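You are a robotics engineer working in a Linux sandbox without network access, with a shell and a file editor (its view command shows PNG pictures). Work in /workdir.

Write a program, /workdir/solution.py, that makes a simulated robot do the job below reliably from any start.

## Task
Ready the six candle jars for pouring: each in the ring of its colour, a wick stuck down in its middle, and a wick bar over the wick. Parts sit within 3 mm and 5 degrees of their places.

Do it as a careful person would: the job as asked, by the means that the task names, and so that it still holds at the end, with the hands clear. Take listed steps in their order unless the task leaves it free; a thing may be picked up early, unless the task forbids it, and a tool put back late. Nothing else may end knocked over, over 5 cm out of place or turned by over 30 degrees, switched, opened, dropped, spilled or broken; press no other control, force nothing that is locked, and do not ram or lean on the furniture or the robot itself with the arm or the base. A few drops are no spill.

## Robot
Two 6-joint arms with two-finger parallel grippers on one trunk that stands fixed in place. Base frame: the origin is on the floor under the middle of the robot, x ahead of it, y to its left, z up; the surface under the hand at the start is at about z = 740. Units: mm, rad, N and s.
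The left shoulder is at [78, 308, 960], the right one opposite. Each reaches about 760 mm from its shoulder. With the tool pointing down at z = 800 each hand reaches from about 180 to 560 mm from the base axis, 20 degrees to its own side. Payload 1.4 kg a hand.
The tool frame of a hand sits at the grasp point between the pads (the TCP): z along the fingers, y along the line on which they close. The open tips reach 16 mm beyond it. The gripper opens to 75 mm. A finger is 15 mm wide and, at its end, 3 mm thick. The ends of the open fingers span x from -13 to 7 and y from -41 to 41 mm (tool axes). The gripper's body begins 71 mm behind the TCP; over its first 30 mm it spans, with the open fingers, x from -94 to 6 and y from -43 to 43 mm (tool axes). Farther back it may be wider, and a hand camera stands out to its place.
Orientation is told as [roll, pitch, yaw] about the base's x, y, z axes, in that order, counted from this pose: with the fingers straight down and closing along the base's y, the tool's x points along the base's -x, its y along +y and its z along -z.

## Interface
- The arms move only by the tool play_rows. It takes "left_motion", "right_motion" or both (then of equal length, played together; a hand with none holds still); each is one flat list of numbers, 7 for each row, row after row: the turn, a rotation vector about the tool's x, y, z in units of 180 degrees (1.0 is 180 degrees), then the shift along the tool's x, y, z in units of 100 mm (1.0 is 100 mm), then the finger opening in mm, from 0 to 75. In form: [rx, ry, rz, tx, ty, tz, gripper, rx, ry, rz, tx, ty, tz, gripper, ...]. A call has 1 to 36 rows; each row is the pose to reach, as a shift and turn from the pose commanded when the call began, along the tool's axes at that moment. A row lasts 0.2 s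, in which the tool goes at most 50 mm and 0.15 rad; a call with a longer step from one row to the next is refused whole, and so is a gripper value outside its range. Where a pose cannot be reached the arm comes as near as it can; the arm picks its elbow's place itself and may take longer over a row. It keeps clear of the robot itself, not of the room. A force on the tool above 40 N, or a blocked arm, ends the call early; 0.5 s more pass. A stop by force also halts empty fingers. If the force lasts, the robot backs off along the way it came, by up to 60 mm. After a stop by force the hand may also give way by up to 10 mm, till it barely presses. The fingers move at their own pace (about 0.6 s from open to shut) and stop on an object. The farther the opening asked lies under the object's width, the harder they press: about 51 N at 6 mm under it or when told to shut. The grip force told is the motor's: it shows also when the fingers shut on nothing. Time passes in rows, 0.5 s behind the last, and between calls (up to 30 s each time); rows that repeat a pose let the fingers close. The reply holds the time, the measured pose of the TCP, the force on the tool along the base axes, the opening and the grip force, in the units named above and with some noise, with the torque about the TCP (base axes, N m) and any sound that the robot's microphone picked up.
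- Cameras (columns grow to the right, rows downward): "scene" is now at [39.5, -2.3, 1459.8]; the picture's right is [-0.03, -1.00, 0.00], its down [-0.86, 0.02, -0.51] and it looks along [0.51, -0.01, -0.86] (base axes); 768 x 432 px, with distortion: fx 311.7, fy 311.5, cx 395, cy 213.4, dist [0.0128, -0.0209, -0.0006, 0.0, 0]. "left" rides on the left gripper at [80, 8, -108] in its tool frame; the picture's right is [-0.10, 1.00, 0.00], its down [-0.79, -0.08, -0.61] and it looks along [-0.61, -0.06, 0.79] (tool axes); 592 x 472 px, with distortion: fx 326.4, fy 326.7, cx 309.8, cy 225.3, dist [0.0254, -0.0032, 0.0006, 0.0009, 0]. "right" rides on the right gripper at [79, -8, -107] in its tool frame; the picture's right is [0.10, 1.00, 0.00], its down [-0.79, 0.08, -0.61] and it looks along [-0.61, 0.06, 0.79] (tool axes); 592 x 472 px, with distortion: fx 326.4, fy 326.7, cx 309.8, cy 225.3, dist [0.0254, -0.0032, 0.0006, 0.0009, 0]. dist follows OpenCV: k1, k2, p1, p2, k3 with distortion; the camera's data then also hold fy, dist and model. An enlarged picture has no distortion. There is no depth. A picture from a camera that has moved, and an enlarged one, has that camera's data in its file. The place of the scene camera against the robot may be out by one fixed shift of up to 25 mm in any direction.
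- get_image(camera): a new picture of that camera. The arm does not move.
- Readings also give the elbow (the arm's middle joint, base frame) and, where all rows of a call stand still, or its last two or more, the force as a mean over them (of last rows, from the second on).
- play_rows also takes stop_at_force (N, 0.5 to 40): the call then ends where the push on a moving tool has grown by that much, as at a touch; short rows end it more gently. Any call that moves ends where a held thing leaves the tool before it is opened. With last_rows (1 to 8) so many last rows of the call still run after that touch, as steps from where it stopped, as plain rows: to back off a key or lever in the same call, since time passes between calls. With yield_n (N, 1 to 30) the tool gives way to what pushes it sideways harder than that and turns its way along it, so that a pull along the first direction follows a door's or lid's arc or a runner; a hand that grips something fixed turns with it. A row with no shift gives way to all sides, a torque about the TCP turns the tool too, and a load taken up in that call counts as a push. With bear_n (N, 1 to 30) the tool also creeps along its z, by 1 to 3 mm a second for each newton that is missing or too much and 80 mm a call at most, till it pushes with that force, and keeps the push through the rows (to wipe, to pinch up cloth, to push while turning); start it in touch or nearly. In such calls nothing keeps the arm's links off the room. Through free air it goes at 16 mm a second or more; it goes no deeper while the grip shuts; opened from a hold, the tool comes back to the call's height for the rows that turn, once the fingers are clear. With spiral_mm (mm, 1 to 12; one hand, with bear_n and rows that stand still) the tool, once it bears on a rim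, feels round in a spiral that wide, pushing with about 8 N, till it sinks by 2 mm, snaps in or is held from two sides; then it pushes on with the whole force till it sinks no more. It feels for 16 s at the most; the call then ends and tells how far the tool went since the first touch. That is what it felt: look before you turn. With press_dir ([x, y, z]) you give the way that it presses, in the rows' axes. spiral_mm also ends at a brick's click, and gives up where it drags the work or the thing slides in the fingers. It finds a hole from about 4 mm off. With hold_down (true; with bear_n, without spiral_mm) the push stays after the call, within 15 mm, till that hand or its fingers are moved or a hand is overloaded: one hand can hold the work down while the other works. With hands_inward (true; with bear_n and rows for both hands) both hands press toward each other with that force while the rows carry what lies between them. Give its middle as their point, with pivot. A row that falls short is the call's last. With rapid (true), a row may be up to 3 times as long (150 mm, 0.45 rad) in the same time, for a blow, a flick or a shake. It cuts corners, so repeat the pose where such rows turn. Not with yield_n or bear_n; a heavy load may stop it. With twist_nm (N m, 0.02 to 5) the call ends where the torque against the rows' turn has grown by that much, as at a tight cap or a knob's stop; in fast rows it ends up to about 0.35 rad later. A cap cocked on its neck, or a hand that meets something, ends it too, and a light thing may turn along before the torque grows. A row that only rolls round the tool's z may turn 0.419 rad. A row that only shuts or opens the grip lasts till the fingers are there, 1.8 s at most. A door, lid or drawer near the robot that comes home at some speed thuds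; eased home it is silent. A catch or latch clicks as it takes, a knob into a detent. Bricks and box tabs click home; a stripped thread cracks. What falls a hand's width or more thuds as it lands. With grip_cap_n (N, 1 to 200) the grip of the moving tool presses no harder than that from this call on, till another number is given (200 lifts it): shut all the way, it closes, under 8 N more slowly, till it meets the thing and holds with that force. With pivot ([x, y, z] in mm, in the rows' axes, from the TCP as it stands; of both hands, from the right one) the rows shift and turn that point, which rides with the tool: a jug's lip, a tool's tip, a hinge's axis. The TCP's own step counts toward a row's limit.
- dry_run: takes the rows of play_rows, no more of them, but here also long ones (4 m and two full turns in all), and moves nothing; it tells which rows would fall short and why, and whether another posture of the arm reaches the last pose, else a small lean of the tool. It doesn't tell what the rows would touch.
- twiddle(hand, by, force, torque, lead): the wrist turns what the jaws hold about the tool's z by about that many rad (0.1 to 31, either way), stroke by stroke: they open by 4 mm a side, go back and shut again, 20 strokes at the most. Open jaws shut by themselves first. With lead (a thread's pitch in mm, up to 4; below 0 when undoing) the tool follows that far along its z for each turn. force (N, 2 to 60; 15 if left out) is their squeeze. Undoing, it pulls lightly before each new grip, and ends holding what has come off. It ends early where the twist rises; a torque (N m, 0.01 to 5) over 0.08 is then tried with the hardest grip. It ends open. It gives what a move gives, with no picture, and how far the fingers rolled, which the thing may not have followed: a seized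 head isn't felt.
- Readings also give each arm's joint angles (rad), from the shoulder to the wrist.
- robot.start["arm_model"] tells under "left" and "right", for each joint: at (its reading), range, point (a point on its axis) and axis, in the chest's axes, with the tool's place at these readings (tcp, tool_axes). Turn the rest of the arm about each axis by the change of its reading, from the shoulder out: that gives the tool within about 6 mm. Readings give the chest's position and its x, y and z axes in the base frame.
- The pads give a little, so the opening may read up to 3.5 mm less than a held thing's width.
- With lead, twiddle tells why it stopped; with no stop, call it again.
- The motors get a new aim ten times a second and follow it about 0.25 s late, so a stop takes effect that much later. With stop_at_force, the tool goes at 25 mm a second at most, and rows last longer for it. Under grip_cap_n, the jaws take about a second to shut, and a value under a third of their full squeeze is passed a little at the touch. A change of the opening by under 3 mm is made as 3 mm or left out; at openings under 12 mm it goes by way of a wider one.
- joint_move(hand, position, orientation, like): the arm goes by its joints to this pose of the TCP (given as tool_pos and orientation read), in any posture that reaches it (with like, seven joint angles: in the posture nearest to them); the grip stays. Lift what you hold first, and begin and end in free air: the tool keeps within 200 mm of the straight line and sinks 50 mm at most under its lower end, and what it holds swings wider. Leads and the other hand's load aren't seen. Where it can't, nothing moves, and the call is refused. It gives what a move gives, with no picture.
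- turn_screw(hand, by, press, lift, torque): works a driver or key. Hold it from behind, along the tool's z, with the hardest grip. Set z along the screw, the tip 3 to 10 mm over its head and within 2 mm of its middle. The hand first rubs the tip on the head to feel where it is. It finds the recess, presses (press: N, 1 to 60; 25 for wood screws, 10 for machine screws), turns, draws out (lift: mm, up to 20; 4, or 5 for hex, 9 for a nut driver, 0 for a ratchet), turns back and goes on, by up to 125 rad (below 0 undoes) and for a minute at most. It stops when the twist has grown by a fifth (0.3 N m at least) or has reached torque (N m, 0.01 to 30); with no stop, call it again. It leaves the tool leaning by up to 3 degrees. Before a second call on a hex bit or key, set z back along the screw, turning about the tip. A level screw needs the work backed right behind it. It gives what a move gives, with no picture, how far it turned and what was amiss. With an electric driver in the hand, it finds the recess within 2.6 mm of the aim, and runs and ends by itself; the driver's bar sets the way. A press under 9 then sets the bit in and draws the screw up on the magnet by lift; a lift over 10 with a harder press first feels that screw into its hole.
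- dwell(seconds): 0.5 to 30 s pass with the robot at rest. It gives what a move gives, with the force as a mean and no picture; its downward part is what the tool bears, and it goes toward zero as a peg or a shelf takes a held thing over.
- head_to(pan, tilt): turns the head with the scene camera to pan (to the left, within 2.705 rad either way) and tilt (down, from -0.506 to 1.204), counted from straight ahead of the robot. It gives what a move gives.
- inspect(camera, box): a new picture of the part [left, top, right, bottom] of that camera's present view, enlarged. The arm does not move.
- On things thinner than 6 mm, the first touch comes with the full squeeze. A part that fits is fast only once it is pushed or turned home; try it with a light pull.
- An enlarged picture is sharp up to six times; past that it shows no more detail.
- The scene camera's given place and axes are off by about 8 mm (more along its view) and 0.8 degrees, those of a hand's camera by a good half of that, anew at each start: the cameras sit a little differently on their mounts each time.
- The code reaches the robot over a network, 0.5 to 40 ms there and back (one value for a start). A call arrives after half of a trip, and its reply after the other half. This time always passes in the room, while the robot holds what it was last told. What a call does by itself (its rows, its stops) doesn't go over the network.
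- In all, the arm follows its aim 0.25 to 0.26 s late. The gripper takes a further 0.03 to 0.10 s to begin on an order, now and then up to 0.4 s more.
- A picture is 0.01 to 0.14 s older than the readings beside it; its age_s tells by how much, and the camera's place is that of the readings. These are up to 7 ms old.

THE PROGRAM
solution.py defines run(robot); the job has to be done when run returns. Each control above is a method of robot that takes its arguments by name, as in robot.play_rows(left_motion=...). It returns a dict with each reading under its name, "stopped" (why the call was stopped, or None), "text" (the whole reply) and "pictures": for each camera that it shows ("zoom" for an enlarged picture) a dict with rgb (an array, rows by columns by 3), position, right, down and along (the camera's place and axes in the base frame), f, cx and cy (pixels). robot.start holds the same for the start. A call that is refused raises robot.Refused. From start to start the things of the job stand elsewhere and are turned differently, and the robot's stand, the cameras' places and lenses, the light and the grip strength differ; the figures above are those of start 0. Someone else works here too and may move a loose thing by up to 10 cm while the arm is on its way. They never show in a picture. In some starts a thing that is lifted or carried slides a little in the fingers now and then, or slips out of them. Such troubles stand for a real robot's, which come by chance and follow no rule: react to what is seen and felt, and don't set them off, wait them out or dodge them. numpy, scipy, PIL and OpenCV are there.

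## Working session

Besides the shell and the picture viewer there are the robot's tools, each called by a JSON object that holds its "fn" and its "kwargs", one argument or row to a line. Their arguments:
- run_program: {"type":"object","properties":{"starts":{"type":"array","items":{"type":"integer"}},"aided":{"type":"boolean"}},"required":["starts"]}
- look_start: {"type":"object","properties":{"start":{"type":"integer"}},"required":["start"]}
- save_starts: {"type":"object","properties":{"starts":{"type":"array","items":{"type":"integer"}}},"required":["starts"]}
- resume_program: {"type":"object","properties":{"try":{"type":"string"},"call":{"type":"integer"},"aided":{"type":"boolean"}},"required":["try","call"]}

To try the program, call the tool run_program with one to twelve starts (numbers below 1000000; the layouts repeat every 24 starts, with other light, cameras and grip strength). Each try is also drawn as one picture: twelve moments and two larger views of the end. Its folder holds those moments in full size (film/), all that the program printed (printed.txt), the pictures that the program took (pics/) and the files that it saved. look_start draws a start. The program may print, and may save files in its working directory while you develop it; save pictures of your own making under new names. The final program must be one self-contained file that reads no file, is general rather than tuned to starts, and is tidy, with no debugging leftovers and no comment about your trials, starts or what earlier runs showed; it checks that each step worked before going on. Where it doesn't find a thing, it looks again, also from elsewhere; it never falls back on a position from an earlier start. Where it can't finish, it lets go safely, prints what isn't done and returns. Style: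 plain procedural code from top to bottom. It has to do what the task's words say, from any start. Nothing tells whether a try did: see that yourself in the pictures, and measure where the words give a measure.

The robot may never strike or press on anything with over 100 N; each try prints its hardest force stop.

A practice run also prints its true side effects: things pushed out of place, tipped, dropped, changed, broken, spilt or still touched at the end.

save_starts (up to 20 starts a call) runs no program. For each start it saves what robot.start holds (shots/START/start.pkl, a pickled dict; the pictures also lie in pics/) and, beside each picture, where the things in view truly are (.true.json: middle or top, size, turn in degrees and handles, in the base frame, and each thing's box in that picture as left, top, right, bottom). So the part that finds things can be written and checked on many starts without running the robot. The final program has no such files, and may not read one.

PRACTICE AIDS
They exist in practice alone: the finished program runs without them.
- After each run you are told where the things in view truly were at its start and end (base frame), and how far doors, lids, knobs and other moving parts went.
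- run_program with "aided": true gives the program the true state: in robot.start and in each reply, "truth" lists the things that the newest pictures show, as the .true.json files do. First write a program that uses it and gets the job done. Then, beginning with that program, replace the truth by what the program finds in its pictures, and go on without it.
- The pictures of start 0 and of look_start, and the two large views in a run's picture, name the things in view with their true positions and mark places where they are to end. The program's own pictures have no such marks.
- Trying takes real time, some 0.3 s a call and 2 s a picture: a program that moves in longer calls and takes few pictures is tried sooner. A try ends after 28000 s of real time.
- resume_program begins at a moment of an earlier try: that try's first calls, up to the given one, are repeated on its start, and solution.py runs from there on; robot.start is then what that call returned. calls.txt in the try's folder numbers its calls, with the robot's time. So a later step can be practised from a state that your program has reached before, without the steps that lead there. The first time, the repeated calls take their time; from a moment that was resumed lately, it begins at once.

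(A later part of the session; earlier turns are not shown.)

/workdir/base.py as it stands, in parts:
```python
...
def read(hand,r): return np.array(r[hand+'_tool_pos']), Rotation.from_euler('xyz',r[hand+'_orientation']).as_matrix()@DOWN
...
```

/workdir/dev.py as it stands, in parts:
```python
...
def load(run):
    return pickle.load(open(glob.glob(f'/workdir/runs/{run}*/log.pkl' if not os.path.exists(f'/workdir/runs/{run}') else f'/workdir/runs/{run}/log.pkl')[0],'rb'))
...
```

{"fn": "run_program", "kwargs": {
  "starts": [163,164,165,166,167,168,169,170,171,172,173,174]
}}

```text
start 163: the program ran to its end; ended at 1438 s after 1084 calls; force stops 1, the hardest at 40 N; side effects: none; picture: runs/062_start163/film.png
truly, at the start (base frame, mm): candle jar middle [522.0, 254.0, 770.0], turned 78.0 degrees; tabbed wick middle [301.0, -172.0, 789.0], turned -78.0 degrees; wick bar middle [502.0, -258.0, 747.0], turned -26.0 degrees; candle jar middle [623.0, 194.0, 770.0], turned 77.0 degrees; tabbed wick middle [313.0, -231.0, 789.0], turned -78.0 degrees; wick bar middle [595.0, -253.0, 747.0], turned 0.0 degrees; candle jar middle [248.0, 243.0, 770.0], turned 77.0 degrees; tabbed wick middle [325.0, -290.0, 789.0], turned -78.0 degrees; wick bar middle [773.0, -227.0, 747.0], turned -173.0 degrees; candle jar middle [712.0, 392.0, 770.0], turned 129.0 degrees; tabbed wick middle [360.0, -160.0, 789.0], turned -78.0 degrees; wick bar middle [706.0, -271.0, 747.0], turned -5.0 degrees; candle jar middle [394.0, 401.0, 770.0], turned 43.0 degrees; tabbed wick middle [372.0, -219.0, 789.0], turned -78.0 degrees; wick bar middle [588.0, -398.0, 747.0], turned 14.0 degrees; candle jar middle [327.0, 66.0, 770.0], turned 120.0 degrees
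truly, at the end (base frame, mm): candle jar middle [566.0, -11.0, 782.0], turned 52.0 degrees; tabbed wick middle [474.0, 82.0, 802.0], turned -45.0 degrees; wick bar middle [475.0, 83.0, 815.0], turned 91.0 degrees; candle jar middle [475.0, -10.0, 782.0], turned 51.0 degrees; tabbed wick middle [474.0, -102.0, 802.0], turned -66.0 degrees; wick bar middle [567.0, 82.0, 815.0], turned 90.0 degrees; candle jar middle [567.0, 82.0, 782.0], turned 85.0 degrees; tabbed wick middle [564.0, -103.0, 802.0], turned -58.0 degrees; wick bar middle [474.0, -103.0, 815.0], turned -90.0 degrees; candle jar middle [474.0, -103.0, 782.0], turned 64.0 degrees; tabbed wick middle [568.0, 82.0, 802.0], turned -46.0 degrees; wick bar middle [475.0, -10.0, 815.0], turned 91.0 degrees; candle jar middle [474.0, 82.0, 782.0], turned 0.0 degrees; tabbed wick middle [475.0, -8.0, 802.0], turned -54.0 degrees; wick bar middle [565.0, -103.0, 815.0], turned 90.0 degrees; candle jar middle [565.0, -103.0, 782.0], turned 89.0 degrees
Setback: the jar is not seen in the hand.
Setback: the bar is not where it was.
Setback: stopped in row 1 (left hand): the force on the tool passed its limit at 40 N (the readings are from after the stop); the commanded pose is now the measured one.

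start 164: the program ran to its end; ended at 1503 s after 1076 calls; force stops 0; side effects: none; picture: runs/062_start164/film.png
truly, at the start (base frame, mm): tabbed wick middle [303.0, -250.0, 789.0], turned -76.0 degrees; wick bar middle [663.0, -265.0, 747.0], turned -83.0 degrees; candle jar middle [567.0, 234.0, 770.0], turned 39.0 degrees; tabbed wick middle [317.0, -309.0, 789.0], turned -76.0 degrees; wick bar middle [563.0, -340.0, 747.0], turned -15.0 degrees; candle jar middle [699.0, 390.0, 770.0], turned -133.0 degrees; tabbed wick middle [332.0, -367.0, 789.0], turned -76.0 degrees; wick bar middle [461.0, -434.0, 747.0], turned -2.0 degrees; candle jar middle [552.0, 114.0, 770.0], turned 106.0 degrees; tabbed wick middle [361.0, -236.0, 789.0], turned -76.0 degrees; wick bar middle [637.0, -446.0, 747.0], turned -5.0 degrees; candle jar middle [390.0, 411.0, 770.0], turned 70.0 degrees; tabbed wick middle [376.0, -294.0, 789.0], turned -76.0 degrees; wick bar middle [482.0, -509.0, 747.0], turned 13.0 degrees; candle jar middle [335.0, 93.0, 770.0], turned 114.0 degrees; tabbed wick middle [390.0, -352.0, 789.0], turned -76.0 degrees
truly, at the end (base frame, mm): candle jar middle [474.0, -19.0, 782.0], turned -75.0 degrees; tabbed wick middle [475.0, -18.0, 802.0], turned -58.0 degrees; wick bar middle [565.0, -19.0, 815.0], turned 90.0 degrees; candle jar middle [475.0, -110.0, 782.0], turned 1.0 degrees; tabbed wick middle [565.0, -110.0, 802.0], turned -53.0 degrees; wick bar middle [474.0, -19.0, 815.0], turned 90.0 degrees; candle jar middle [474.0, -203.0, 782.0], turned 153.0 degrees; tabbed wick middle [474.0, -201.0, 802.0], turned -50.0 degrees; wick bar middle [565.0, -202.0, 815.0], turned 91.0 degrees; candle jar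 middle [566.0, -19.0, 782.0], turned 95.0 degrees; tabbed wick middle [564.0, -202.0, 802.0], turned -81.0 degrees; wick bar middle [566.0, -110.0, 815.0], turned 91.0 degrees; candle jar middle [566.0, -110.0, 782.0], turned 39.0 degrees; tabbed wick middle [567.0, -19.0, 802.0], turned -49.0 degrees; wick bar middle [475.0, -111.0, 815.0], turned 91.0 degrees; candle jar middle [566.0, -202.0, 782.0], turned 70.0 degrees

start 165: the program ran to its end; ended at 1656 s after 1277 calls; force stops 1, the hardest at 40 N; side effects: none; picture: runs/062_start165/film.png
truly, at the start (base frame, mm): candle jar middle [652.0, 183.0, 770.0], turned 42.0 degrees; tabbed wick middle [327.0, -180.0, 789.0], turned -70.0 degrees; wick bar middle [667.0, -193.0, 747.0], turned -84.0 degrees; candle jar middle [376.0, 29.0, 770.0], turned -102.0 degrees; tabbed wick middle [347.0, -237.0, 789.0], turned -70.0 degrees; wick bar middle [601.0, -258.0, 747.0], turned 17.0 degrees; candle jar middle [564.0, 369.0, 770.0], turned -176.0 degrees; tabbed wick middle [367.0, -293.0, 789.0], turned -70.0 degrees; wick bar middle [533.0, -208.0, 747.0], turned -6.0 degrees; candle jar middle [490.0, 194.0, 770.0], turned 13.0 degrees; tabbed wick middle [383.0, -160.0, 789.0], turned -70.0 degrees; wick bar middle [687.0, -337.0, 747.0], turned 175.0 degrees; candle jar middle [267.0, 403.0, 770.0], turned 16.0 degrees; tabbed wick middle [403.0, -217.0, 789.0], turned -70.0 degrees; wick bar middle [575.0, -395.0, 747.0], turned -23.0 degrees; candle jar middle [367.0, 259.0, 770.0], turned -103.0 degrees
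truly, at the end (base frame, mm): candle jar middle [566.0, -9.0, 782.0], turned 12.0 degrees; tabbed wick middle [565.0, 83.0, 802.0], turned -31.0 degrees; wick bar middle [473.0, -102.0, 815.0], turned -90.0 degrees; candle jar middle [566.0, -102.0, 782.0], turned -128.0 degrees; tabbed wick middle [474.0, -102.0, 802.0], turned -54.0 degrees; wick bar middle [566.0, -102.0, 815.0], turned 90.0 degrees; candle jar middle [474.0, -101.0, 782.0], turned 133.0 degrees; tabbed wick middle [473.0, -10.0, 802.0], turned -35.0 degrees; wick bar middle [474.0, 81.0, 815.0], turned 90.0 degrees; candle jar middle [565.0, 82.0, 782.0], turned 5.0 degrees; tabbed wick middle [474.0, 81.0, 802.0], turned -45.0 degrees; wick bar middle [566.0, 82.0, 815.0], turned -90.0 degrees; candle jar middle [474.0, 82.0, 782.0], turned -52.0 degrees; tabbed wick middle [565.0, -102.0, 802.0], turned -63.0 degrees; wick bar middle [567.0, -9.0, 815.0], turned 91.0 degrees; candle jar middle [474.0, -10.0, 782.0], turned -131.0 degrees
Setback: the jar is not where it was.
Setback: stopped in row 1 (left hand): the force on the tool passed its limit at 40 N (the readings are from after the stop); the commanded pose is now the measured one.

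start 166: the program ran to its end; ended at 1458 s after 1087 calls; force stops 0; side effects: none; picture: runs/062_start166/film.png
truly, at the start (base frame, mm): candle jar middle [554.0, 283.0, 770.0], turned -171.0 degrees; tabbed wick middle [363.0, -194.0, 789.0], turned -114.0 degrees; wick bar middle [554.0, -195.0, 747.0], turned -22.0 degrees; candle jar middle [736.0, 327.0, 770.0], turned -154.0 degrees; tabbed wick middle [339.0, -248.0, 789.0], turned -114.0 degrees; wick bar middle [667.0, -20.0, 747.0], turned 106.0 degrees; candle jar middle [296.0, 213.0, 770.0], turned -61.0 degrees; tabbed wick middle [314.0, -303.0, 789.0], turned -114.0 degrees; wick bar middle [657.0, -221.0, 747.0], turned -37.0 degrees; candle jar middle [616.0, 421.0, 770.0], turned 164.0 degrees; tabbed wick middle [418.0, -218.0, 789.0], turned -114.0 degrees; wick bar middle [671.0, -302.0, 747.0], turned -13.0 degrees; candle jar middle [315.0, 75.0, 770.0], turned -153.0 degrees; tabbed wick middle [393.0, -273.0, 789.0], turned -114.0 degrees; wick bar middle [538.0, -247.0, 747.0], turned 4.0 degrees; candle jar middle [404.0, 401.0, 770.0], turned 55.0 degrees
truly, at the end (base frame, mm): candle jar middle [473.0, 132.0, 782.0], turned 169.0 degrees; tabbed wick middle [565.0, 131.0, 802.0], turned -76.0 degrees; wick bar middle [474.0, 131.0, 815.0], turned 89.0 degrees; candle jar middle [474.0, 40.0, 782.0], turned -158.0 degrees; tabbed wick middle [473.0, -52.0, 802.0], turned -92.0 degrees; wick bar middle [567.0, 132.0, 815.0], turned -89.0 degrees; candle jar middle [566.0, 132.0, 782.0], turned -28.0 degrees; tabbed wick middle [474.0, 40.0, 802.0], turned -73.0 degrees; wick bar middle [474.0, 39.0, 815.0], turned 90.0 degrees; candle jar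 middle [473.0, -53.0, 782.0], turned 112.0 degrees; tabbed wick middle [474.0, 131.0, 802.0], turned -79.0 degrees; wick bar middle [568.0, -52.0, 815.0], turned 90.0 degrees; candle jar middle [565.0, 40.0, 782.0], turned -141.0 degrees; tabbed wick middle [566.0, -52.0, 802.0], turned -93.0 degrees; wick bar middle [565.0, 40.0, 815.0], turned 90.0 degrees; candle jar middle [567.0, -52.0, 782.0], turned 5.0 degrees

start 167: the program ran to its end; ended at 1336 s after 1019 calls; force stops 0; side effects: none; picture: runs/062_start167/film.png
truly, at the start (base frame, mm): candle jar middle [332.0, 257.0, 770.0], turned -69.0 degrees; tabbed wick middle [350.0, -213.0, 789.0], turned -112.0 degrees; wick bar middle [617.0, -215.0, 747.0], turned -4.0 degrees; candle jar middle [344.0, 39.0, 770.0], turned 15.0 degrees; tabbed wick middle [327.0, -269.0, 789.0], turned -112.0 degrees; wick bar middle [520.0, -226.0, 747.0], turned 19.0 degrees; candle jar middle [597.0, 193.0, 770.0], turned -159.0 degrees; tabbed wick middle [305.0, -324.0, 789.0], turned -112.0 degrees; wick bar middle [645.0, -265.0, 747.0], turned -7.0 degrees; candle jar middle [691.0, 377.0, 770.0], turned 114.0 degrees; tabbed wick middle [405.0, -236.0, 789.0], turned -112.0 degrees; wick bar middle [632.0, -345.0, 747.0], turned 0.0 degrees; candle jar middle [585.0, 357.0, 770.0], turned 29.0 degrees; tabbed wick middle [383.0, -291.0, 789.0], turned -112.0 degrees; wick bar middle [541.0, -297.0, 747.0], turned -26.0 degrees; candle jar middle [345.0, 374.0, 770.0], turned 13.0 degrees
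truly, at the end (base frame, mm): candle jar middle [475.0, 81.0, 782.0], turned -75.0 degrees; tabbed wick middle [566.0, 82.0, 802.0], turned -76.0 degrees; wick bar middle [474.0, 81.0, 815.0], turned 90.0 degrees; candle jar middle [567.0, -102.0, 782.0], turned -13.0 degrees; tabbed wick middle [472.0, -10.0, 802.0], turned -85.0 degrees; wick bar middle [567.0, 82.0, 815.0], turned -90.0 degrees; candle jar middle [566.0, 82.0, 782.0], turned -171.0 degrees; tabbed wick middle [474.0, -104.0, 802.0], turned -85.0 degrees; wick bar middle [568.0, -103.0, 815.0], turned 90.0 degrees; candle jar middle [474.0, -101.0, 782.0], turned 63.0 degrees; tabbed wick middle [565.0, -10.0, 802.0], turned -96.0 degrees; wick bar middle [566.0, -10.0, 815.0], turned 90.0 degrees; candle jar middle [566.0, -10.0, 782.0], turned -8.0 degrees; tabbed wick middle [567.0, -101.0, 802.0], turned -95.0 degrees; wick bar middle [474.0, -9.0, 815.0], turned 90.0 degrees; candle jar middle [473.0, -10.0, 782.0], turned -40.0 degrees

start 168: the program ran to its end; ended at 1444 s after 1078 calls; force stops 0; side effects: none; picture: runs/062_start168/film.png
truly, at the start (base frame, mm): candle jar middle [517.0, 211.0, 770.0], turned -45.0 degrees; tabbed wick middle [377.0, -306.0, 789.0], turned -108.0 degrees; wick bar middle [559.0, -293.0, 747.0], turned 13.0 degrees; candle jar middle [303.0, -108.0, 770.0], turned 122.0 degrees; tabbed wick middle [359.0, -363.0, 789.0], turned -108.0 degrees; wick bar middle [562.0, -372.0, 747.0], turned 5.0 degrees; candle jar middle [685.0, 166.0, 770.0], turned -120.0 degrees; tabbed wick middle [340.0, -420.0, 789.0], turned -108.0 degrees; wick bar middle [663.0, -318.0, 747.0], turned -85.0 degrees; candle jar middle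 [578.0, 342.0, 770.0], turned -28.0 degrees; tabbed wick middle [434.0, -324.0, 789.0], turned -108.0 degrees; wick bar middle [560.0, -430.0, 747.0], turned 10.0 degrees; candle jar middle [350.0, 404.0, 770.0], turned -88.0 degrees; tabbed wick middle [416.0, -381.0, 789.0], turned -108.0 degrees; wick bar middle [656.0, -503.0, 747.0], turned -13.0 degrees; candle jar middle [402.0, 80.0, 770.0], turned 150.0 degrees
truly, at the end (base frame, mm): candle jar middle [565.0, -110.0, 782.0], turned -88.0 degrees; tabbed wick middle [565.0, -111.0, 802.0], turned -84.0 degrees; wick bar middle [566.0, -18.0, 815.0], turned 90.0 degrees; candle jar middle [566.0, -202.0, 782.0], turned 95.0 degrees; tabbed wick middle [474.0, -19.0, 802.0], turned -60.0 degrees; wick bar middle [564.0, -110.0, 815.0], turned 90.0 degrees; candle jar middle [474.0, -202.0, 782.0], turned -159.0 degrees; tabbed wick middle [474.0, -201.0, 802.0], turned -72.0 degrees; wick bar middle [475.0, -110.0, 815.0], turned 90.0 degrees; candle jar middle [566.0, -18.0, 782.0], turned -65.0 degrees; tabbed wick middle [566.0, -17.0, 802.0], turned -74.0 degrees; wick bar middle [564.0, -202.0, 815.0], turned 90.0 degrees; candle jar middle [475.0, -18.0, 782.0], turned -145.0 degrees; tabbed wick middle [565.0, -202.0, 802.0], turned -82.0 degrees; wick bar middle [475.0, -19.0, 815.0], turned 90.0 degrees; candle jar middle [473.0, -110.0, 782.0], turned 128.0 degrees

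start 169: the program ran to its end; ended at 1444 s after 1052 calls; force stops 0; side effects: none; picture: runs/062_start169/film.png
truly, at the start (base frame, mm): candle jar middle [377.0, 417.0, 770.0], turned 139.0 degrees; tabbed wick middle [415.0, -225.0, 789.0], turned -104.0 degrees; wick bar middle [698.0, -96.0, 747.0], turned 92.0 degrees; candle jar middle [529.0, 289.0, 770.0], turned -10.0 degrees; tabbed wick middle [400.0, -284.0, 789.0], turned -104.0 degrees; wick bar middle [657.0, -237.0, 747.0], turned 137.0 degrees; candle jar middle [614.0, 201.0, 770.0], turned -56.0 degrees; tabbed wick middle [386.0, -342.0, 789.0], turned -104.0 degrees; wick bar middle [589.0, -311.0, 747.0], turned -9.0 degrees; candle jar middle [500.0, 462.0, 770.0], turned 94.0 degrees; tabbed wick middle [473.0, -240.0, 789.0], turned -104.0 degrees; wick bar middle [707.0, -319.0, 747.0], turned -27.0 degrees; candle jar middle [623.0, 329.0, 770.0], turned 147.0 degrees; tabbed wick middle [458.0, -298.0, 789.0], turned -104.0 degrees; wick bar middle [571.0, -372.0, 747.0], turned 30.0 degrees; candle jar middle [312.0, 291.0, 770.0], turned -55.0 degrees
truly, at the end (base frame, mm): candle jar middle [474.0, 82.0, 782.0], turned 92.0 degrees; tabbed wick middle [565.0, 82.0, 802.0], turned -73.0 degrees; wick bar middle [472.0, -102.0, 815.0], turned 90.0 degrees; candle jar middle [474.0, -10.0, 782.0], turned -46.0 degrees; tabbed wick middle [473.0, -10.0, 802.0], turned -72.0 degrees; wick bar middle [566.0, 82.0, 815.0], turned 89.0 degrees; candle jar middle [566.0, 83.0, 782.0], turned -70.0 degrees; tabbed wick middle [473.0, -101.0, 802.0], turned -43.0 degrees; wick bar middle [566.0, -9.0, 815.0], turned 91.0 degrees; candle jar middle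 [474.0, -102.0, 782.0], turned 29.0 degrees; tabbed wick middle [565.0, -10.0, 802.0], turned -84.0 degrees; wick bar middle [474.0, -10.0, 815.0], turned 90.0 degrees; candle jar middle [567.0, -9.0, 782.0], turned 113.0 degrees; tabbed wick middle [565.0, -102.0, 802.0], turned -84.0 degrees; wick bar middle [475.0, 81.0, 815.0], turned 90.0 degrees; candle jar middle [566.0, -102.0, 782.0], turned -102.0 degrees

start 170: the program ran to its end; ended at 1491 s after 1107 calls; force stops 0; side effects: none; picture: runs/062_start170/film.png
truly, at the start (base frame, mm): tabbed wick middle [324.0, -126.0, 789.0], turned -67.0 degrees; wick bar middle [539.0, -123.0, 747.0], turned 4.0 degrees; candle jar middle [338.0, 301.0, 770.0], turned 117.0 degrees; tabbed wick middle [348.0, -181.0, 789.0], turned -67.0 degrees; wick bar middle [616.0, -125.0, 747.0], turned -101.0 degrees; candle jar middle [328.0, 182.0, 770.0], turned -166.0 degrees; tabbed wick middle [372.0, -236.0, 789.0], turned -67.0 degrees; wick bar middle [552.0, -237.0, 747.0], turned 18.0 degrees; candle jar middle [628.0, 404.0, 770.0], turned -118.0 degrees; tabbed wick middle [379.0, -102.0, 789.0], turned -67.0 degrees; wick bar middle [702.0, -222.0, 747.0], turned -156.0 degrees; candle jar middle [526.0, 295.0, 770.0], turned -35.0 degrees; tabbed wick middle [403.0, -158.0, 789.0], turned -67.0 degrees; wick bar middle [517.0, -340.0, 747.0], turned -157.0 degrees; candle jar middle [501.0, 490.0, 770.0], turned 169.0 degrees; tabbed wick middle [427.0, -213.0, 789.0], turned -67.0 degrees
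truly, at the end (base frame, mm): candle jar middle [475.0, 182.0, 782.0], turned -13.0 degrees; tabbed wick middle [475.0, 181.0, 802.0], turned -18.0 degrees; wick bar middle [565.0, 91.0, 815.0], turned -90.0 degrees; candle jar middle [474.0, 90.0, 782.0], turned 135.0 degrees; tabbed wick middle [566.0, 89.0, 802.0], turned -27.0 degrees; wick bar middle [474.0, -3.0, 815.0], turned -90.0 degrees; candle jar middle [566.0, 182.0, 782.0], turned -156.0 degrees; tabbed wick middle [473.0, 89.0, 802.0], turned -21.0 degrees; wick bar middle [566.0, -2.0, 815.0], turned 90.0 degrees; candle jar middle [474.0, -3.0, 782.0], turned -166.0 degrees; tabbed wick middle [567.0, 180.0, 802.0], turned -24.0 degrees; wick bar middle [475.0, 89.0, 815.0], turned -89.0 degrees; candle jar middle [565.0, 91.0, 782.0], turned -58.0 degrees; tabbed wick middle [565.0, -2.0, 802.0], turned -42.0 degrees; wick bar middle [566.0, 182.0, 815.0], turned -91.0 degrees; candle jar middle [566.0, -2.0, 782.0], turned 98.0 degrees

start 171: the program ran to its end; ended at 1639 s after 1243 calls; force stops 2, the hardest at 40 N; side effects: none; picture: runs/062_start171/film.png
truly, at the start (base frame, mm): candle jar middle [319.0, 328.0, 770.0], turned -21.0 degrees; tabbed wick middle [345.0, -209.0, 789.0], turned -109.0 degrees; wick bar middle [600.0, -210.0, 747.0], turned -5.0 degrees; candle jar middle [355.0, 40.0, 770.0], turned -156.0 degrees; tabbed wick middle [326.0, -266.0, 789.0], turned -109.0 degrees; wick bar middle [568.0, -252.0, 747.0], turned -1.0 degrees; candle jar middle [493.0, 372.0, 770.0], turned -174.0 degrees; tabbed wick middle [306.0, -323.0, 789.0], turned -109.0 degrees; wick bar middle [521.0, -307.0, 747.0], turned 15.0 degrees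; candle jar middle [505.0, 233.0, 770.0], turned -49.0 degrees; tabbed wick middle [402.0, -229.0, 789.0], turned -109.0 degrees; wick bar middle [504.0, -383.0, 747.0], turned -24.0 degrees; tabbed wick middle [383.0, -286.0, 789.0], turned -109.0 degrees; wick bar middle [674.0, -332.0, 747.0], turned -17.0 degrees; candle jar middle [635.0, 302.0, 770.0], turned 92.0 degrees; tabbed wick middle [363.0, -342.0, 789.0], turned -109.0 degrees
truly, at the end (base frame, mm): candle jar middle [567.0, -10.0, 782.0], turned -89.0 degrees; tabbed wick middle [565.0, 82.0, 802.0], turned -73.0 degrees; wick bar middle [474.0, -10.0, 815.0], turned 89.0 degrees; candle jar middle [566.0, -102.0, 782.0], turned 177.0 degrees; tabbed wick middle [474.0, -9.0, 802.0], turned -84.0 degrees; wick bar middle [567.0, -9.0, 815.0], turned 90.0 degrees; candle jar middle [565.0, 82.0, 782.0], turned 152.0 degrees; tabbed wick middle [474.0, -103.0, 802.0], turned -79.0 degrees; wick bar middle [475.0, -102.0, 815.0], turned 90.0 degrees; candle jar middle [475.0, -103.0, 782.0], turned -85.0 degrees; tabbed wick middle [566.0, -10.0, 802.0], turned -92.0 degrees; wick bar middle [565.0, 81.0, 815.0], turned -91.0 degrees; candle jar middle [474.0, 81.0, 782.0], turned -78.0 degrees; tabbed wick middle [566.0, -102.0, 802.0], turned -90.0 degrees; wick bar middle [474.0, 81.0, 815.0], turned 91.0 degrees; candle jar middle [475.0, -10.0, 782.0], turned 54.0 degrees
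Setback: stopped in row 1 (right hand): the force on the tool passed its limit at 40 N (the readings are from after the stop); the commanded pose is now the measured one.
Setback: stopped in row 1 (right hand): the force on the tool passed its limit at 40 N (the readings are from after the stop); the commanded pose is now the measured one.
Setback: the fingers do not get down to the wick.

start 172: the program ran to its end; ended at 1499 s after 1038 calls; force stops 0; side effects: none; picture: runs/062_start172/film.png
truly, at the start (base frame, mm): candle jar middle [723.0, 372.0, 770.0], turned 60.0 degrees; tabbed wick middle [362.0, -225.0, 789.0], turned -89.0 degrees; wick bar middle [711.0, -236.0, 747.0], turned -124.0 degrees; candle jar middle [486.0, 209.0, 770.0], turned 137.0 degrees; tabbed wick middle [363.0, -285.0, 789.0], turned -89.0 degrees; wick bar middle [563.0, -295.0, 747.0], turned 13.0 degrees; candle jar middle [499.0, 343.0, 770.0], turned -127.0 degrees; tabbed wick middle [364.0, -345.0, 789.0], turned -89.0 degrees; wick bar middle [525.0, -372.0, 747.0], turned -3.0 degrees; candle jar middle [672.0, 211.0, 770.0], turned -167.0 degrees; tabbed wick middle [422.0, -224.0, 789.0], turned -89.0 degrees; wick bar middle [640.0, -387.0, 747.0], turned 13.0 degrees; candle jar middle [625.0, 381.0, 770.0], turned -15.0 degrees; tabbed wick middle [423.0, -284.0, 789.0], turned -89.0 degrees; wick bar middle [552.0, -474.0, 747.0], turned -26.0 degrees; candle jar middle [399.0, 116.0, 770.0], turned 30.0 degrees
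truly, at the end (base frame, mm): candle jar middle [524.0, 31.0, 782.0], turned 23.0 degrees; tabbed wick middle [617.0, 33.0, 802.0], turned -56.0 degrees; wick bar middle [525.0, -152.0, 815.0], turned -90.0 degrees; candle jar middle [524.0, -61.0, 782.0], turned 112.0 degrees; tabbed wick middle [524.0, 31.0, 802.0], turned -58.0 degrees; wick bar middle [616.0, -152.0, 815.0], turned 90.0 degrees; candle jar middle [617.0, 31.0, 782.0], turned -160.0 degrees; tabbed wick middle [615.0, -59.0, 802.0], turned -54.0 degrees; wick bar middle [617.0, 31.0, 815.0], turned -91.0 degrees; candle jar middle [525.0, -152.0, 782.0], turned 156.0 degrees; tabbed wick middle [524.0, -154.0, 802.0], turned -84.0 degrees; wick bar middle [524.0, 31.0, 815.0], turned 90.0 degrees; candle jar middle [617.0, -60.0, 782.0], turned -42.0 degrees; tabbed wick middle [524.0, -60.0, 802.0], turned -66.0 degrees; wick bar middle [617.0, -61.0, 815.0], turned 92.0 degrees; candle jar middle [615.0, -152.0, 782.0], turned -7.0 degrees

start 173: the program ran to its end; ended at 1311 s after 968 calls; force stops 0; side effects: none; picture: runs/062_start173/film.png
truly, at the start (base frame, mm): candle jar middle [417.0, 259.0, 770.0], turned 14.0 degrees; tabbed wick middle [311.0, -139.0, 789.0], turned -80.0 degrees; wick bar middle [568.0, -164.0, 747.0], turned 9.0 degrees; candle jar middle [344.0, 58.0, 770.0], turned 66.0 degrees; tabbed wick middle [322.0, -198.0, 789.0], turned -80.0 degrees; wick bar middle [518.0, -234.0, 747.0], turned -1.0 degrees; candle jar middle [536.0, 276.0, 770.0], turned -102.0 degrees; tabbed wick middle [333.0, -257.0, 789.0], turned -80.0 degrees; wick bar middle [667.0, -207.0, 747.0], turned 77.0 degrees; tabbed wick middle [370.0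, -128.0, 789.0], turned -80.0 degrees; wick bar middle [701.0, -300.0, 747.0], turned -17.0 degrees; candle jar middle [585.0, 403.0, 770.0], turned -76.0 degrees; tabbed wick middle [381.0, -187.0, 789.0], turned -80.0 degrees; wick bar middle [491.0, -386.0, 747.0], turned -9.0 degrees; candle jar middle [320.0, 288.0, 770.0], turned 149.0 degrees; tabbed wick middle [392.0, -246.0, 789.0], turned -80.0 degrees
truly, at the end (base frame, mm): candle jar middle [473.0, 132.0, 782.0], turned -1.0 degrees; tabbed wick middle [567.0, 41.0, 802.0], turned -50.0 degrees; wick bar middle [567.0, 40.0, 815.0], turned 90.0 degrees; candle jar middle [566.0, -51.0, 782.0], turned 42.0 degrees; tabbed wick middle [475.0, 131.0, 802.0], turned -37.0 degrees; wick bar middle [565.0, -52.0, 815.0], turned 91.0 degrees; candle jar middle [567.0, 132.0, 782.0], turned -117.0 degrees; tabbed wick middle [475.0, 40.0, 802.0], turned -48.0 degrees; wick bar middle [477.0, 40.0, 815.0], turned 90.0 degrees; candle jar middle [474.0, -53.0, 782.0], turned -155.0 degrees; tabbed wick middle [566.0, 131.0, 802.0], turned -43.0 degrees; wick bar middle [474.0, 132.0, 815.0], turned 90.0 degrees; candle jar middle [567.0, 40.0, 782.0], turned -113.0 degrees; tabbed wick middle [565.0, -52.0, 802.0], turned -72.0 degrees; wick bar middle [568.0, 131.0, 815.0], turned 90.0 degrees; candle jar middle [475.0, 39.0, 782.0], turned 121.0 degrees

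start 174: the program ran to its end; ended at 1498 s after 1112 calls; force stops 0; side effects: none; picture: runs/062_start174/film.png
truly, at the start (base frame, mm): candle jar middle [509.0, 299.0, 770.0], turned 146.0 degrees; tabbed wick middle [364.0, -241.0, 789.0], turned -92.0 degrees; wick bar middle [578.0, -259.0, 747.0], turned 5.0 degrees; candle jar middle [735.0, 323.0, 770.0], turned -135.0 degrees; tabbed wick middle [362.0, -301.0, 789.0], turned -92.0 degrees; wick bar middle [691.0, -278.0, 747.0], turned 14.0 degrees; candle jar middle [630.0, 272.0, 770.0], turned -39.0 degrees; tabbed wick middle [360.0, -361.0, 789.0], turned -92.0 degrees; wick bar middle [667.0, -341.0, 747.0], turned -25.0 degrees; candle jar middle [600.0, 176.0, 770.0], turned -33.0 degrees; tabbed wick middle [424.0, -243.0, 789.0], turned -92.0 degrees; wick bar middle [517.0, -373.0, 747.0], turned 1.0 degrees; candle jar middle [395.0, 103.0, 770.0], turned -11.0 degrees; tabbed wick middle [422.0, -303.0, 789.0], turned -92.0 degrees; wick bar middle [575.0, -429.0, 747.0], turned -11.0 degrees; candle jar middle [698.0, 158.0, 770.0], turned -70.0 degrees
truly, at the end (base frame, mm): candle jar middle [524.0, 31.0, 782.0], turned 117.0 degrees; tabbed wick middle [616.0, 30.0, 802.0], turned -53.0 degrees; wick bar middle [616.0, -60.0, 815.0], turned 90.0 degrees; candle jar middle [523.0, -60.0, 782.0], turned -132.0 degrees; tabbed wick middle [523.0, -59.0, 802.0], turned -55.0 degrees; wick bar middle [615.0, 31.0, 815.0], turned 89.0 degrees; candle jar middle [524.0, -153.0, 782.0], turned -83.0 degrees; tabbed wick middle [615.0, -152.0, 802.0], turned -49.0 degrees; wick bar middle [523.0, -61.0, 815.0], turned 90.0 degrees; candle jar middle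 [615.0, 32.0, 782.0], turned -47.0 degrees; tabbed wick middle [616.0, -60.0, 802.0], turned -78.0 degrees; wick bar middle [525.0, 31.0, 815.0], turned 91.0 degrees; candle jar middle [617.0, -61.0, 782.0], turned -37.0 degrees; tabbed wick middle [524.0, 31.0, 802.0], turned -59.0 degrees; wick bar middle [616.0, -153.0, 815.0], turned 90.0 degrees; candle jar middle [615.0, -153.0, 782.0], turned -122.0 degrees
```

```bash
cd /workdir; for d in runs/062_start*; do echo "== $d"; cat $d/printed.txt | cut -c1-160; done; ls runs/062_start164 runs/062_start164/film
```

```text
== runs/062_start163
Setback: the jar is not seen in the hand.
Setback: the bar is not where it was.
Setback: stopped in row 1 (left hand): the force on the tool passed its limit at 40 N (the readings are from after the stop); the commanded pose is now the meas
== runs/062_start164
== runs/062_start165
Setback: the jar is not where it was.
Setback: stopped in row 1 (left hand): the force on the tool passed its limit at 40 N (the readings are from after the stop); the commanded pose is now the meas
== runs/062_start166
== runs/062_start167
== runs/062_start168
== runs/062_start169
== runs/062_start170
== runs/062_start171
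Setback: stopped in row 1 (right hand): the force on the tool passed its limit at 40 N (the readings are from after the stop); the commanded pose is now the mea
Setback: stopped in row 1 (right hand): the force on the tool passed its limit at 40 N (the readings are from after the stop); the commanded pose is now the mea
Setback: the fingers do not get down to the wick.
== runs/062_start172
== runs/062_start173
== runs/062_start174
runs/062_start164:
calls.txt
film
film.png
pics
printed.txt
solution.py

runs/062_start164/film:
00_0s.png
01_44s.png
02_81s.png
03_144s.png
04_229s.png
05_370s.png
06_512s.png
07_701s.png
08_867s.png
09_1069s.png
10_1253s.png
11_1503s.png
```

View /workdir/runs/062_start164/film.png

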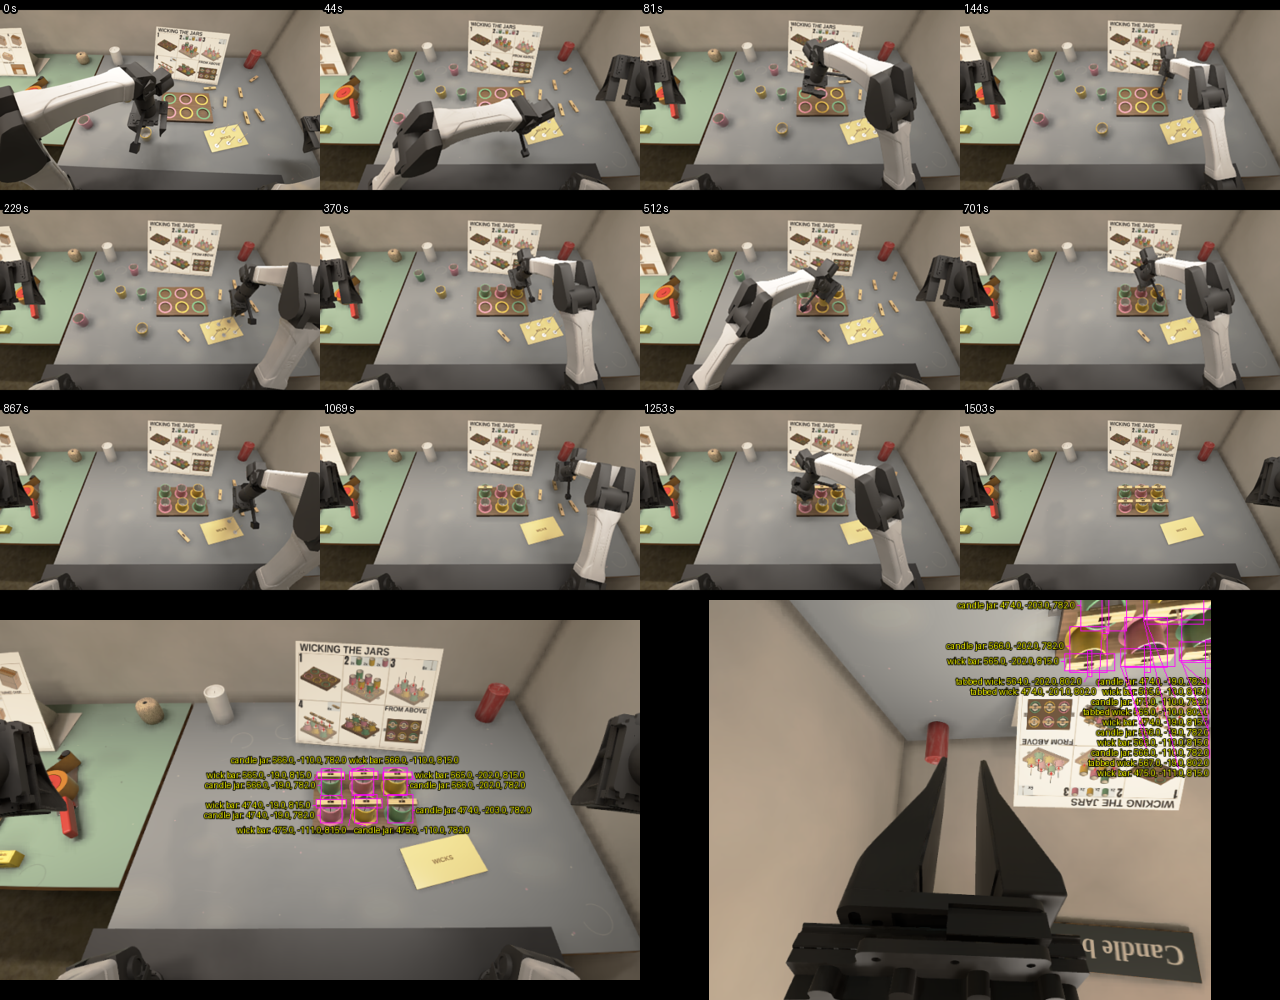

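```bash
cd /workdir && cat > m062.py <<'E'
import glob, json, numpy as np
from PIL import Image, ImageDraw
tiles=[]
for s in range(163,175):
    d='runs/062_start%d'%s
    ps=sorted(glob.glob(d+'/pics/*.png'), key=lambda p:int(p.split('/')[-1].split('_')[0]))
    print(s,len(ps),[p.split('/')[-1] for p in ps[-8:]])
E
python3 m062.py; ls runs/062_start173/pics | tail -20; tail -12 runs/062_start173/calls.txt | cut -c1-200; ls shots | head -30; python3 -c "
import json,glob
f=glob.glob('shots/5/**/*scene*.true.json',recursive=True); print(f); print(open(f[0]).read()[:1500])"
```

```text
163 253 ['1123_right.png', '1130_right.png', '1134_right.png', '1138_right.png', '1141_right.png', '1144_zoom.png', '1145_zoom.png', '1146_zoom.png']
164 272 ['1116_right.png', '1123_right.png', '1127_right.png', '1131_right.png', '1134_right.png', '1137_zoom.png', '1138_zoom.png', '1139_zoom.png']
165 295 ['1319_right.png', '1326_right.png', '1330_right.png', '1334_right.png', '1337_right.png', '1340_zoom.png', '1341_zoom.png', '1342_zoom.png']
166 264 ['1127_right.png', '1132_right.png', '1137_right.png', '1141_right.png', '1144_right.png', '1147_zoom.png', '1148_zoom.png', '1149_zoom.png']
167 245 ['1054_right.png', '1064_right.png', '1068_right.png', '1072_right.png', '1075_right.png', '1078_zoom.png', '1079_zoom.png', '1080_zoom.png']
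168 272 ['1119_right.png', '1125_right.png', '1129_right.png', '1133_right.png', '1136_right.png', '1139_zoom.png', '1140_zoom.png', '1141_zoom.png']
169 260 ['1087_right.png', '1097_right.png', '1101_right.png', '1105_right.png', '1108_right.png', '1111_zoom.png', '1112_zoom.png', '1113_zoom.png']
170 264 ['1148_left.png', '1154_left.png', '1158_left.png', '1162_left.png', '1165_left.png', '1168_zoom.png', '1169_zoom.png', '1170_zoom.png']
171 291 ['1281_right.png', '1291_right.png', '1296_right.png', '1300_right.png', '1303_right.png', '1306_zoom.png', '1307_zoom.png', '1308_zoom.png']
172 265 ['1078_right.png', '1084_right.png', '1088_right.png', '1092_right.png', '1095_right.png', '1098_zoom.png', '1099_zoom.png', '1100_zoom.png']
173 245 ['1004_right.png', '1012_right.png', '1017_right.png', '1021_right.png', '1024_right.png', '1027_zoom.png', '1028_zoom.png', '1029_zoom.png']
174 265 ['1145_right.png', '1158_right.png', '1162_right.png', '1166_right.png', '1169_right.png', '1173_zoom.png', '1174_zoom.png', '1175_zoom.png']
951_zoom.json
951_zoom.png
952_zoom.json
952_zoom.png
953_zoom.json
953_zoom.png
956_right.json
956_right.png
972_zoom.json
972_zoom.png
973_zoom.json
973_zoom.png
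974_zoom.json
974_zoom.png
977_right.json
977_right.png
985_right.json
985_right.png
992_right.json
992_right.png
957 1292.8 s play_rows
958 1294.1 s play_rows
959 1295.1 s dwell
960 1295.2 s get_image
961 1300.6 s play_rows
962 1301.6 s dwell
963 1301.6 s get_image
964 1305.6 s play_rows
965 1306.4 s joint_move
966 1306.4 s inspect
967 1311.0 s inspect
968 1311.1 s inspect
0
1
10
11
12
13
14
15
16
17
18
19
2
20
21
22
23
24
25
26
27
28
29
3
30
31
32
33
34
35
['shots/5/pics/000_scene.true.json']
{"time_s": 0.0, "things": [{"name": "candle jar", "centre": [417.0, 259.0, 770.0], "size": [56.0, 55.0, 60.0], "yaw": 14.0, "tilt": 0, "foot_top_z": [740.0, 800.0], "box": [270, 170, 296, 201]}, {"name": "tabbed wick", "centre": [311.0, -139.0, 789.0], "size": [20.0, 20.0, 88.0], "yaw": -80.0, "tilt": 0, "foot_top_z": [745.0, 833.0], "box": [444, 214, 455, 235]}, {"name": "wick bar", "centre": [568.0, -164.0, 747.0], "size": [76.0, 17.0, 14.0], "yaw": 9.0, "tilt": 0, "foot_top_z": [740.0, 754.0], "box": [445, 128, 457, 154]}, {"name": "candle jar", "centre": [344.0, 58.0, 770.0], "size": [56.0, 55.0, 60.0], "yaw": 66.0, "tilt": 0, "foot_top_z": [740.0, 800.0], "box": [350, 196, 376, 229]}, {"name": "tabbed wick", "centre": [322.0, -198.0, 789.0], "size": [20.0, 20.0, 88.0], "yaw": -80.0, "tilt": 0, "foot_top_z": [745.0, 833.0], "box": [469, 210, 483, 231]}, {"name": "wick bar", "centre": [518.0, -234.0, 747.0], "size": [76.0, 17.0, 14.0], "yaw": -1.0, "tilt": 0, "foot_top_z": [740.0, 754.0], "box": [475, 144, 485, 170]}, {"name": "candle jar", "centre": [536.0, 276.0, 770.0], "size": [56.0, 55.0, 60.0], "yaw": -102.0, "tilt": 0, "foot_top_z": [740.0, 800.0], "box": [288, 152, 295, 158]}, {"name": "tabbed wick", "centre": [333.0, -257.0, 789.0], "size": [20.0, 20.0, 88.0], "yaw": -80.0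, "tilt": 0, "foot_top_z": [745.0, 833.0], "box": [494, 205, 510, 226]}, {"name": "wick bar", "centre": [667.0, -207.0, 747.0], "size": [76.0, 17.0, 14.0], "yaw": 77.0, "tilt": 0, "foot_top_z": [
```

```bash
cd /workdir && grep -n "good" src/*.py | cut -c1-190; grep -n "^RINGS\|^TOLER\|^GOOD\|^LIMIT" src/*.py
```

```text
src/d_arm.py:171:    slip, so as few as need be are moved, and each try ends a little off by chance; the first good one is kept.
src/e_scene.py:29:    return SimpleNamespace(kind=kind, pose=T, ring=ring, good=None, stuck=False, rings=range(len(RINGS)), looks=0,
src/e_scene.py:366:            if thing.good and thing.looks < MOST_LOOKS and (seen is None or seen.misfit > 0.8):
src/e_scene.py:367:                thing.good = None
src/f_plan.py:26:    return any(thing.ring == ring and thing.good for thing in of_kind(scene, kind))
src/f_plan.py:385:    things = [thing for thing in of_kind(scene, kind) if rings and not thing.good]
src/g_hands.py:67:            thing.good = None
src/g_hands.py:109:    thing.ring = thing.good = None
src/g_hands.py:250:        wick.good = None
src/g_hands.py:280:        thing.good, thing.unseen = False, 1
src/g_hands.py:301:    thing.pose, thing.good = seen.pose, seen.misfit < accepted and not caught
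src/g_hands.py:321:    thing.ring, thing.good, thing.looks, thing.unseen = ring, None, 0, 0
src/g_hands.py:409:        thing.looks, thing.good = 0, None
src/g_hands.py:416:        wick.good = None
src/g_hands.py:446:        wick.good = None
src/g_hands.py:449:    if wick.stuck and wick.good:
src/h_job.py:68:        thing.good = False
src/h_job.py:117:    return [parts[1] for parts in stacks if len(parts) > 1 and parts[0].good
src/h_job.py:118:            and (not parts[1].good or parts[-1].good and not parts[1].stuck)]
src/h_job.py:128:    doubtful = [thing for ring in range(len(RINGS)) for thing in stack(scene, ring) if thing.good is None]
src/h_job.py:171:        progress.append(sum(bool(thing.good) for thing in scene.things))
src/b_shapes.py:7:RINGS = np.array([[x, y, 0] for x in (46.0, -46.0) for y in (92.0, 0.0, -92.0)])
```

```bash
cd /workdir && sed -n 255,325p src/g_hands.py; sed -n 385,455p src/g_hands.py; grep -n "def judge" -A32 src/e_scene.py; grep -n "misfit" src/*.py | cut -c1-170
```

```text
def thread_bar(scene, stance, ring):
    """Brings the bar's slot down over the wick's tip."""
    arm, slot = stance.arm, slot_offset(stance)
    wick = see_wick(scene, see_load(arm, "bar"), ring)
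    seated(scene, "wick", ring).stuck = False
    tip = apply(wick.shown, WICK_HEIGHT * EZ)
    goal = apply(wick.goal, (SEAT_HEIGHT["bar"] - SEAT_HEIGHT["wick"]) * EZ)
    bring(arm, stance, tip - slot + 7 * EZ)
    lower(arm, tip - slot / 2, 5.0, 0.7)
    bring(arm, stance, goal - slot + 10 * EZ, 0.25)
    if held_pose(arm)[2, 3] > tip[2] - 8:
        raise Trouble("the bar does not go over the wick")


def land_bar(scene, stance, ring):
    """Sets the threaded bar on the jar's rim; held rolled, it touches with its lower edge first."""
    goal = goal_for(scene, see_load(stance.arm, "bar"), "bar", ring)
    touch = BAR_HALF[1] * np.sin(lean(stance.part))
    lower(stance.arm, goal - slot_offset(stance) + (touch + 2.5) * EZ, 2.5, 0.6)


def write_off(scene, thing):
    """Gives up a part that is not at its seat, with what was on it. A wick may show again once its bar is off."""
    if thing.kind == "wick" and seated(scene, "bar", thing.ring):
        thing.good, thing.unseen = False, 1
        scene.tries["press", thing.ring] = MOST_PRESSES
    else:
        scene.misses.append(thing.pose)
        lost = KINDS[KINDS.index(thing.kind):]
        scene.things = [other for other in scene.things if other.ring != thing.ring or other.kind not in lost]


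def check_seat(scene, view, thing):
    """Settles by a view from the hand whether a part sits well, sits amiss, or is not at its seat at all."""
    seen = measure(scene, view, thing.kind, thing.ring) or measure(scene, view, thing.kind, thing.ring, STRAY_LEEWAY)
    thing.looks += 1
    thing.unseen = 0 if seen else thing.unseen + 1
    if seen is None:
        if thing.unseen >= MOST_LOOKS:
            write_off(scene, thing)
        raise Trouble("the %s is not seen at its place" % thing.kind)
    note("CHECK", None, thing.kind, thing.ring, seen.misfit, lean(seen.pose) / DEG)  # DEV
    tries = scene.tries[thing.kind, thing.ring]
    caught = thing.kind == "jar" and lean(seen.pose) > CAUGHT and tries < 4 and len(stack(scene, thing.ring)) == 1
    accepted = np.clip(MISFIT_ACCEPTED[thing.kind] + 0.1 * (tries - 1), 0.65, 0.9)
    thing.pose, thing.good = seen.pose, seen.misfit < accepted and not caught


def place(scene, thing, stance, ring, threaded):
    """Seats the held thing and looks whether it sits well. A bar may be on its wick already."""
    arm, kind, off = stance.arm, thing.kind, 0.0
    if threaded:
        bring(arm, stance, held_pose(arm)[:3, 3] + 9 * EZ, 0.25)
    elif kind == "bar":
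        carry_over(scene, thing, stance, -20 * np.sign(stance.part[0, 1]) * stance.part[:3, 1])
        thread_bar(scene, stance, ring)
    else:
        carry_over(scene, thing, stance)
    if kind == "jar":
        place_jar(scene, stance, ring, np.clip(20 * thing.pose[:3, 2], -0.8, 0.8) * [1, 1, 0])
    elif kind == "wick":
        off = place_wick(scene, stance, ring)
    else:
        land_bar(scene, stance, ring)
    thing.pose = shifted(seat(scene, kind, ring), goal_shift(scene, kind, ring) + off)
    thing.ring, thing.good, thing.looks, thing.unseen = ring, None, 0, 0
    scene.tries[kind, ring] += 1
    scene.tries["press", ring] = 0
    let_go(arm, stance.opening, stance.lift)
    check_seat(scene, look(arm), thing)
    arm = stance.arm
    reach_for_wick(scene, wick, stance)
    start = pinch_place(scene, arm, wick.ring)
    q0 = arm.q.copy()  # DEV
    grip(arm, "wick")
    force = bear_down(arm, PINCH - PINCH_HEIGHT * tool_pose(arm)[2, :3], FIRM_PRESS)
    drift, felt = (pinch_place(scene, arm, wick.ring) - start) * [1, 1, 0], arm.force[2]
    held, H = apply(tool_pose(arm), PINCH), rz(heading(-stance.tool[:3, 0]))  # DEV
    wick.pose, arm.grip = shifted(wick.pose, drift / 2), stance.opening
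    try:
        relax(arm, 1)
    except Trouble as trouble:
        report(trouble)
        set_grip(arm, stance.opening)
        return False
    note("PRESSED", None, wick.ring, dict(force=force, felt=felt, drift=drift @ H, h=start[2] - 26, rel=(apply(tool_pose(arm), PINCH) - held) @ H, tilt=np.arccos(-stance.tool[2, 2]) / DEG, bend=elbow_bend(q0) / DEG, hand=arm.hand))  # DEV
    across = rz(heading(stance.tool[:3, 0]))[:, :2]
    return felt > 0.6 * force and np.linalg.norm(drift @ across / DRIFT_ALLOWED) < 1


def check_wick(scene, arm, wick):
    """Looks whether a wick and its bar sit well. A view does not tell how far away a wick is, so it takes two."""
    view, parts = look(arm), stack(scene, wick.ring)[1:]
    for thing in parts:
        thing.looks, thing.good = 0, None
    for thing in parts:
        check_seat(scene, view, thing)
    stance = side_stance(scene, arm, wick.pose, unit((wick.pose - view.camera)[:3, 3] * [1, 1, 0]))
    if stance:
        before = wick.pose  # DEV
        travel(scene, arm, stance.q)
        wick.good = None
        check_seat(scene, look(arm), wick)
        note("SIDE", None, wick.ring, (before - seated(scene, "jar", wick.ring).pose)[:2, 3], (wick.pose - seated(scene, "jar", wick.ring).pose)[:2, 3], wick_truth(wick))  # DEV


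def press_wick(scene, wick):
    """Sticks a seated wick down in the middle of its jar."""
    stance = press_stance(scene, wick)
    scene.tries["press", wick.ring] += 1
    if stance is None:
        raise Trouble("no hand can press the wick of ring %d" % (wick.ring + 1))
    arm = stance.arm
    for other in scene.arms:
        if other is not arm:
            park(scene, other)
    scene.setbacks.append(stance.tool)
    arm.grip, wick.stuck = stance.opening, False
    travel(scene, arm, nearest_joints(arm, shifted(stance.tool, stance.lift * EZ)))
    try:
        for _ in range(PRESS_TRIES):
            off = (wick.pose - seat(scene, "wick", wick.ring))[:3, 3] - goal_shift(scene, "wick", wick.ring)
            if np.linalg.norm(off[:2]) > WELL_CENTRED:
                centre_wick(scene, wick, stance)
            wick.stuck = press_once(scene, wick, stance)
            if wick.stuck:
                break
    finally:
        if arm.grip < stance.opening:
            arm.grip, arm.hold = stance.opening, None
            relax(arm, 2)
        wick.good = None
        slide(arm, shifted(stance.tool, stance.lift * EZ))
    check_wick(scene, arm, wick)
    if wick.stuck and wick.good:
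        scene.setbacks.pop()
        scene.tries["press", wick.ring] = 0


src/d_arm.py:259:    """Fits the arm's calibration to all its sightings of the board, and gives each one's misfit."""
src/e_scene.py:344:    """A seated part's pose in this view and in the world, and its misfit as a share of what the job allows."""
src/e_scene.py:357:    misfit = max(np.linalg.norm(shift * [1, 1, 0.6]) / SHIFT_ALLOWED, np.hypot(lean(seen), turn) / TURN_ALLOWED)
src/e_scene.py:358:    return SimpleNamespace(shown=seen, pose=shifted(seen, -error), goal=goal, misfit=misfit)
src/e_scene.py:366:            if thing.good and thing.looks < MOST_LOOKS and (seen is None or seen.misfit > 0.8):
src/g_hands.py:297:    note("CHECK", None, thing.kind, thing.ring, seen.misfit, lean(seen.pose) / DEG)  # DEV
src/g_hands.py:301:    thing.pose, thing.good = seen.pose, seen.misfit < accepted and not caught
```

```bash
cd /workdir && cat > m062.py <<'E'
import glob, json, numpy as np
from PIL import Image, ImageDraw
tiles=[]
for s in range(163,175):
    d='runs/062_start%d'%s
    ps=sorted(glob.glob(d+'/pics/*zoom.png'), key=lambda p:int(p.split('/')[-1].split('_')[0]))[-3:]
    print(s,[(Image.open(p).size, round(json.load(open(p[:-3]+'json')).get('f',0))) for p in ps])
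E
python3 m062.py
```

```text
163 [((768, 435), 1746), ((768, 435), 647), ((768, 435), 647)]
164 [((768, 435), 1698), ((768, 435), 657), ((768, 435), 647)]
165 [((768, 435), 1684), ((768, 435), 653), ((768, 435), 649)]
166 [((768, 435), 1701), ((768, 435), 638), ((768, 435), 646)]
167 [((768, 435), 1726), ((768, 435), 643), ((768, 435), 649)]
168 [((768, 435), 1696), ((768, 435), 650), ((768, 435), 635)]
169 [((768, 435), 1728), ((768, 435), 656), ((768, 435), 656)]
170 [((768, 435), 1673), ((768, 435), 632), ((768, 435), 655)]
171 [((768, 435), 1716), ((768, 435), 647), ((768, 435), 650)]
172 [((768, 435), 1712), ((768, 435), 643), ((768, 435), 638)]
173 [((768, 435), 1736), ((768, 435), 647), ((768, 435), 655)]
174 [((768, 435), 1766), ((768, 435), 643), ((768, 435), 642)]
```

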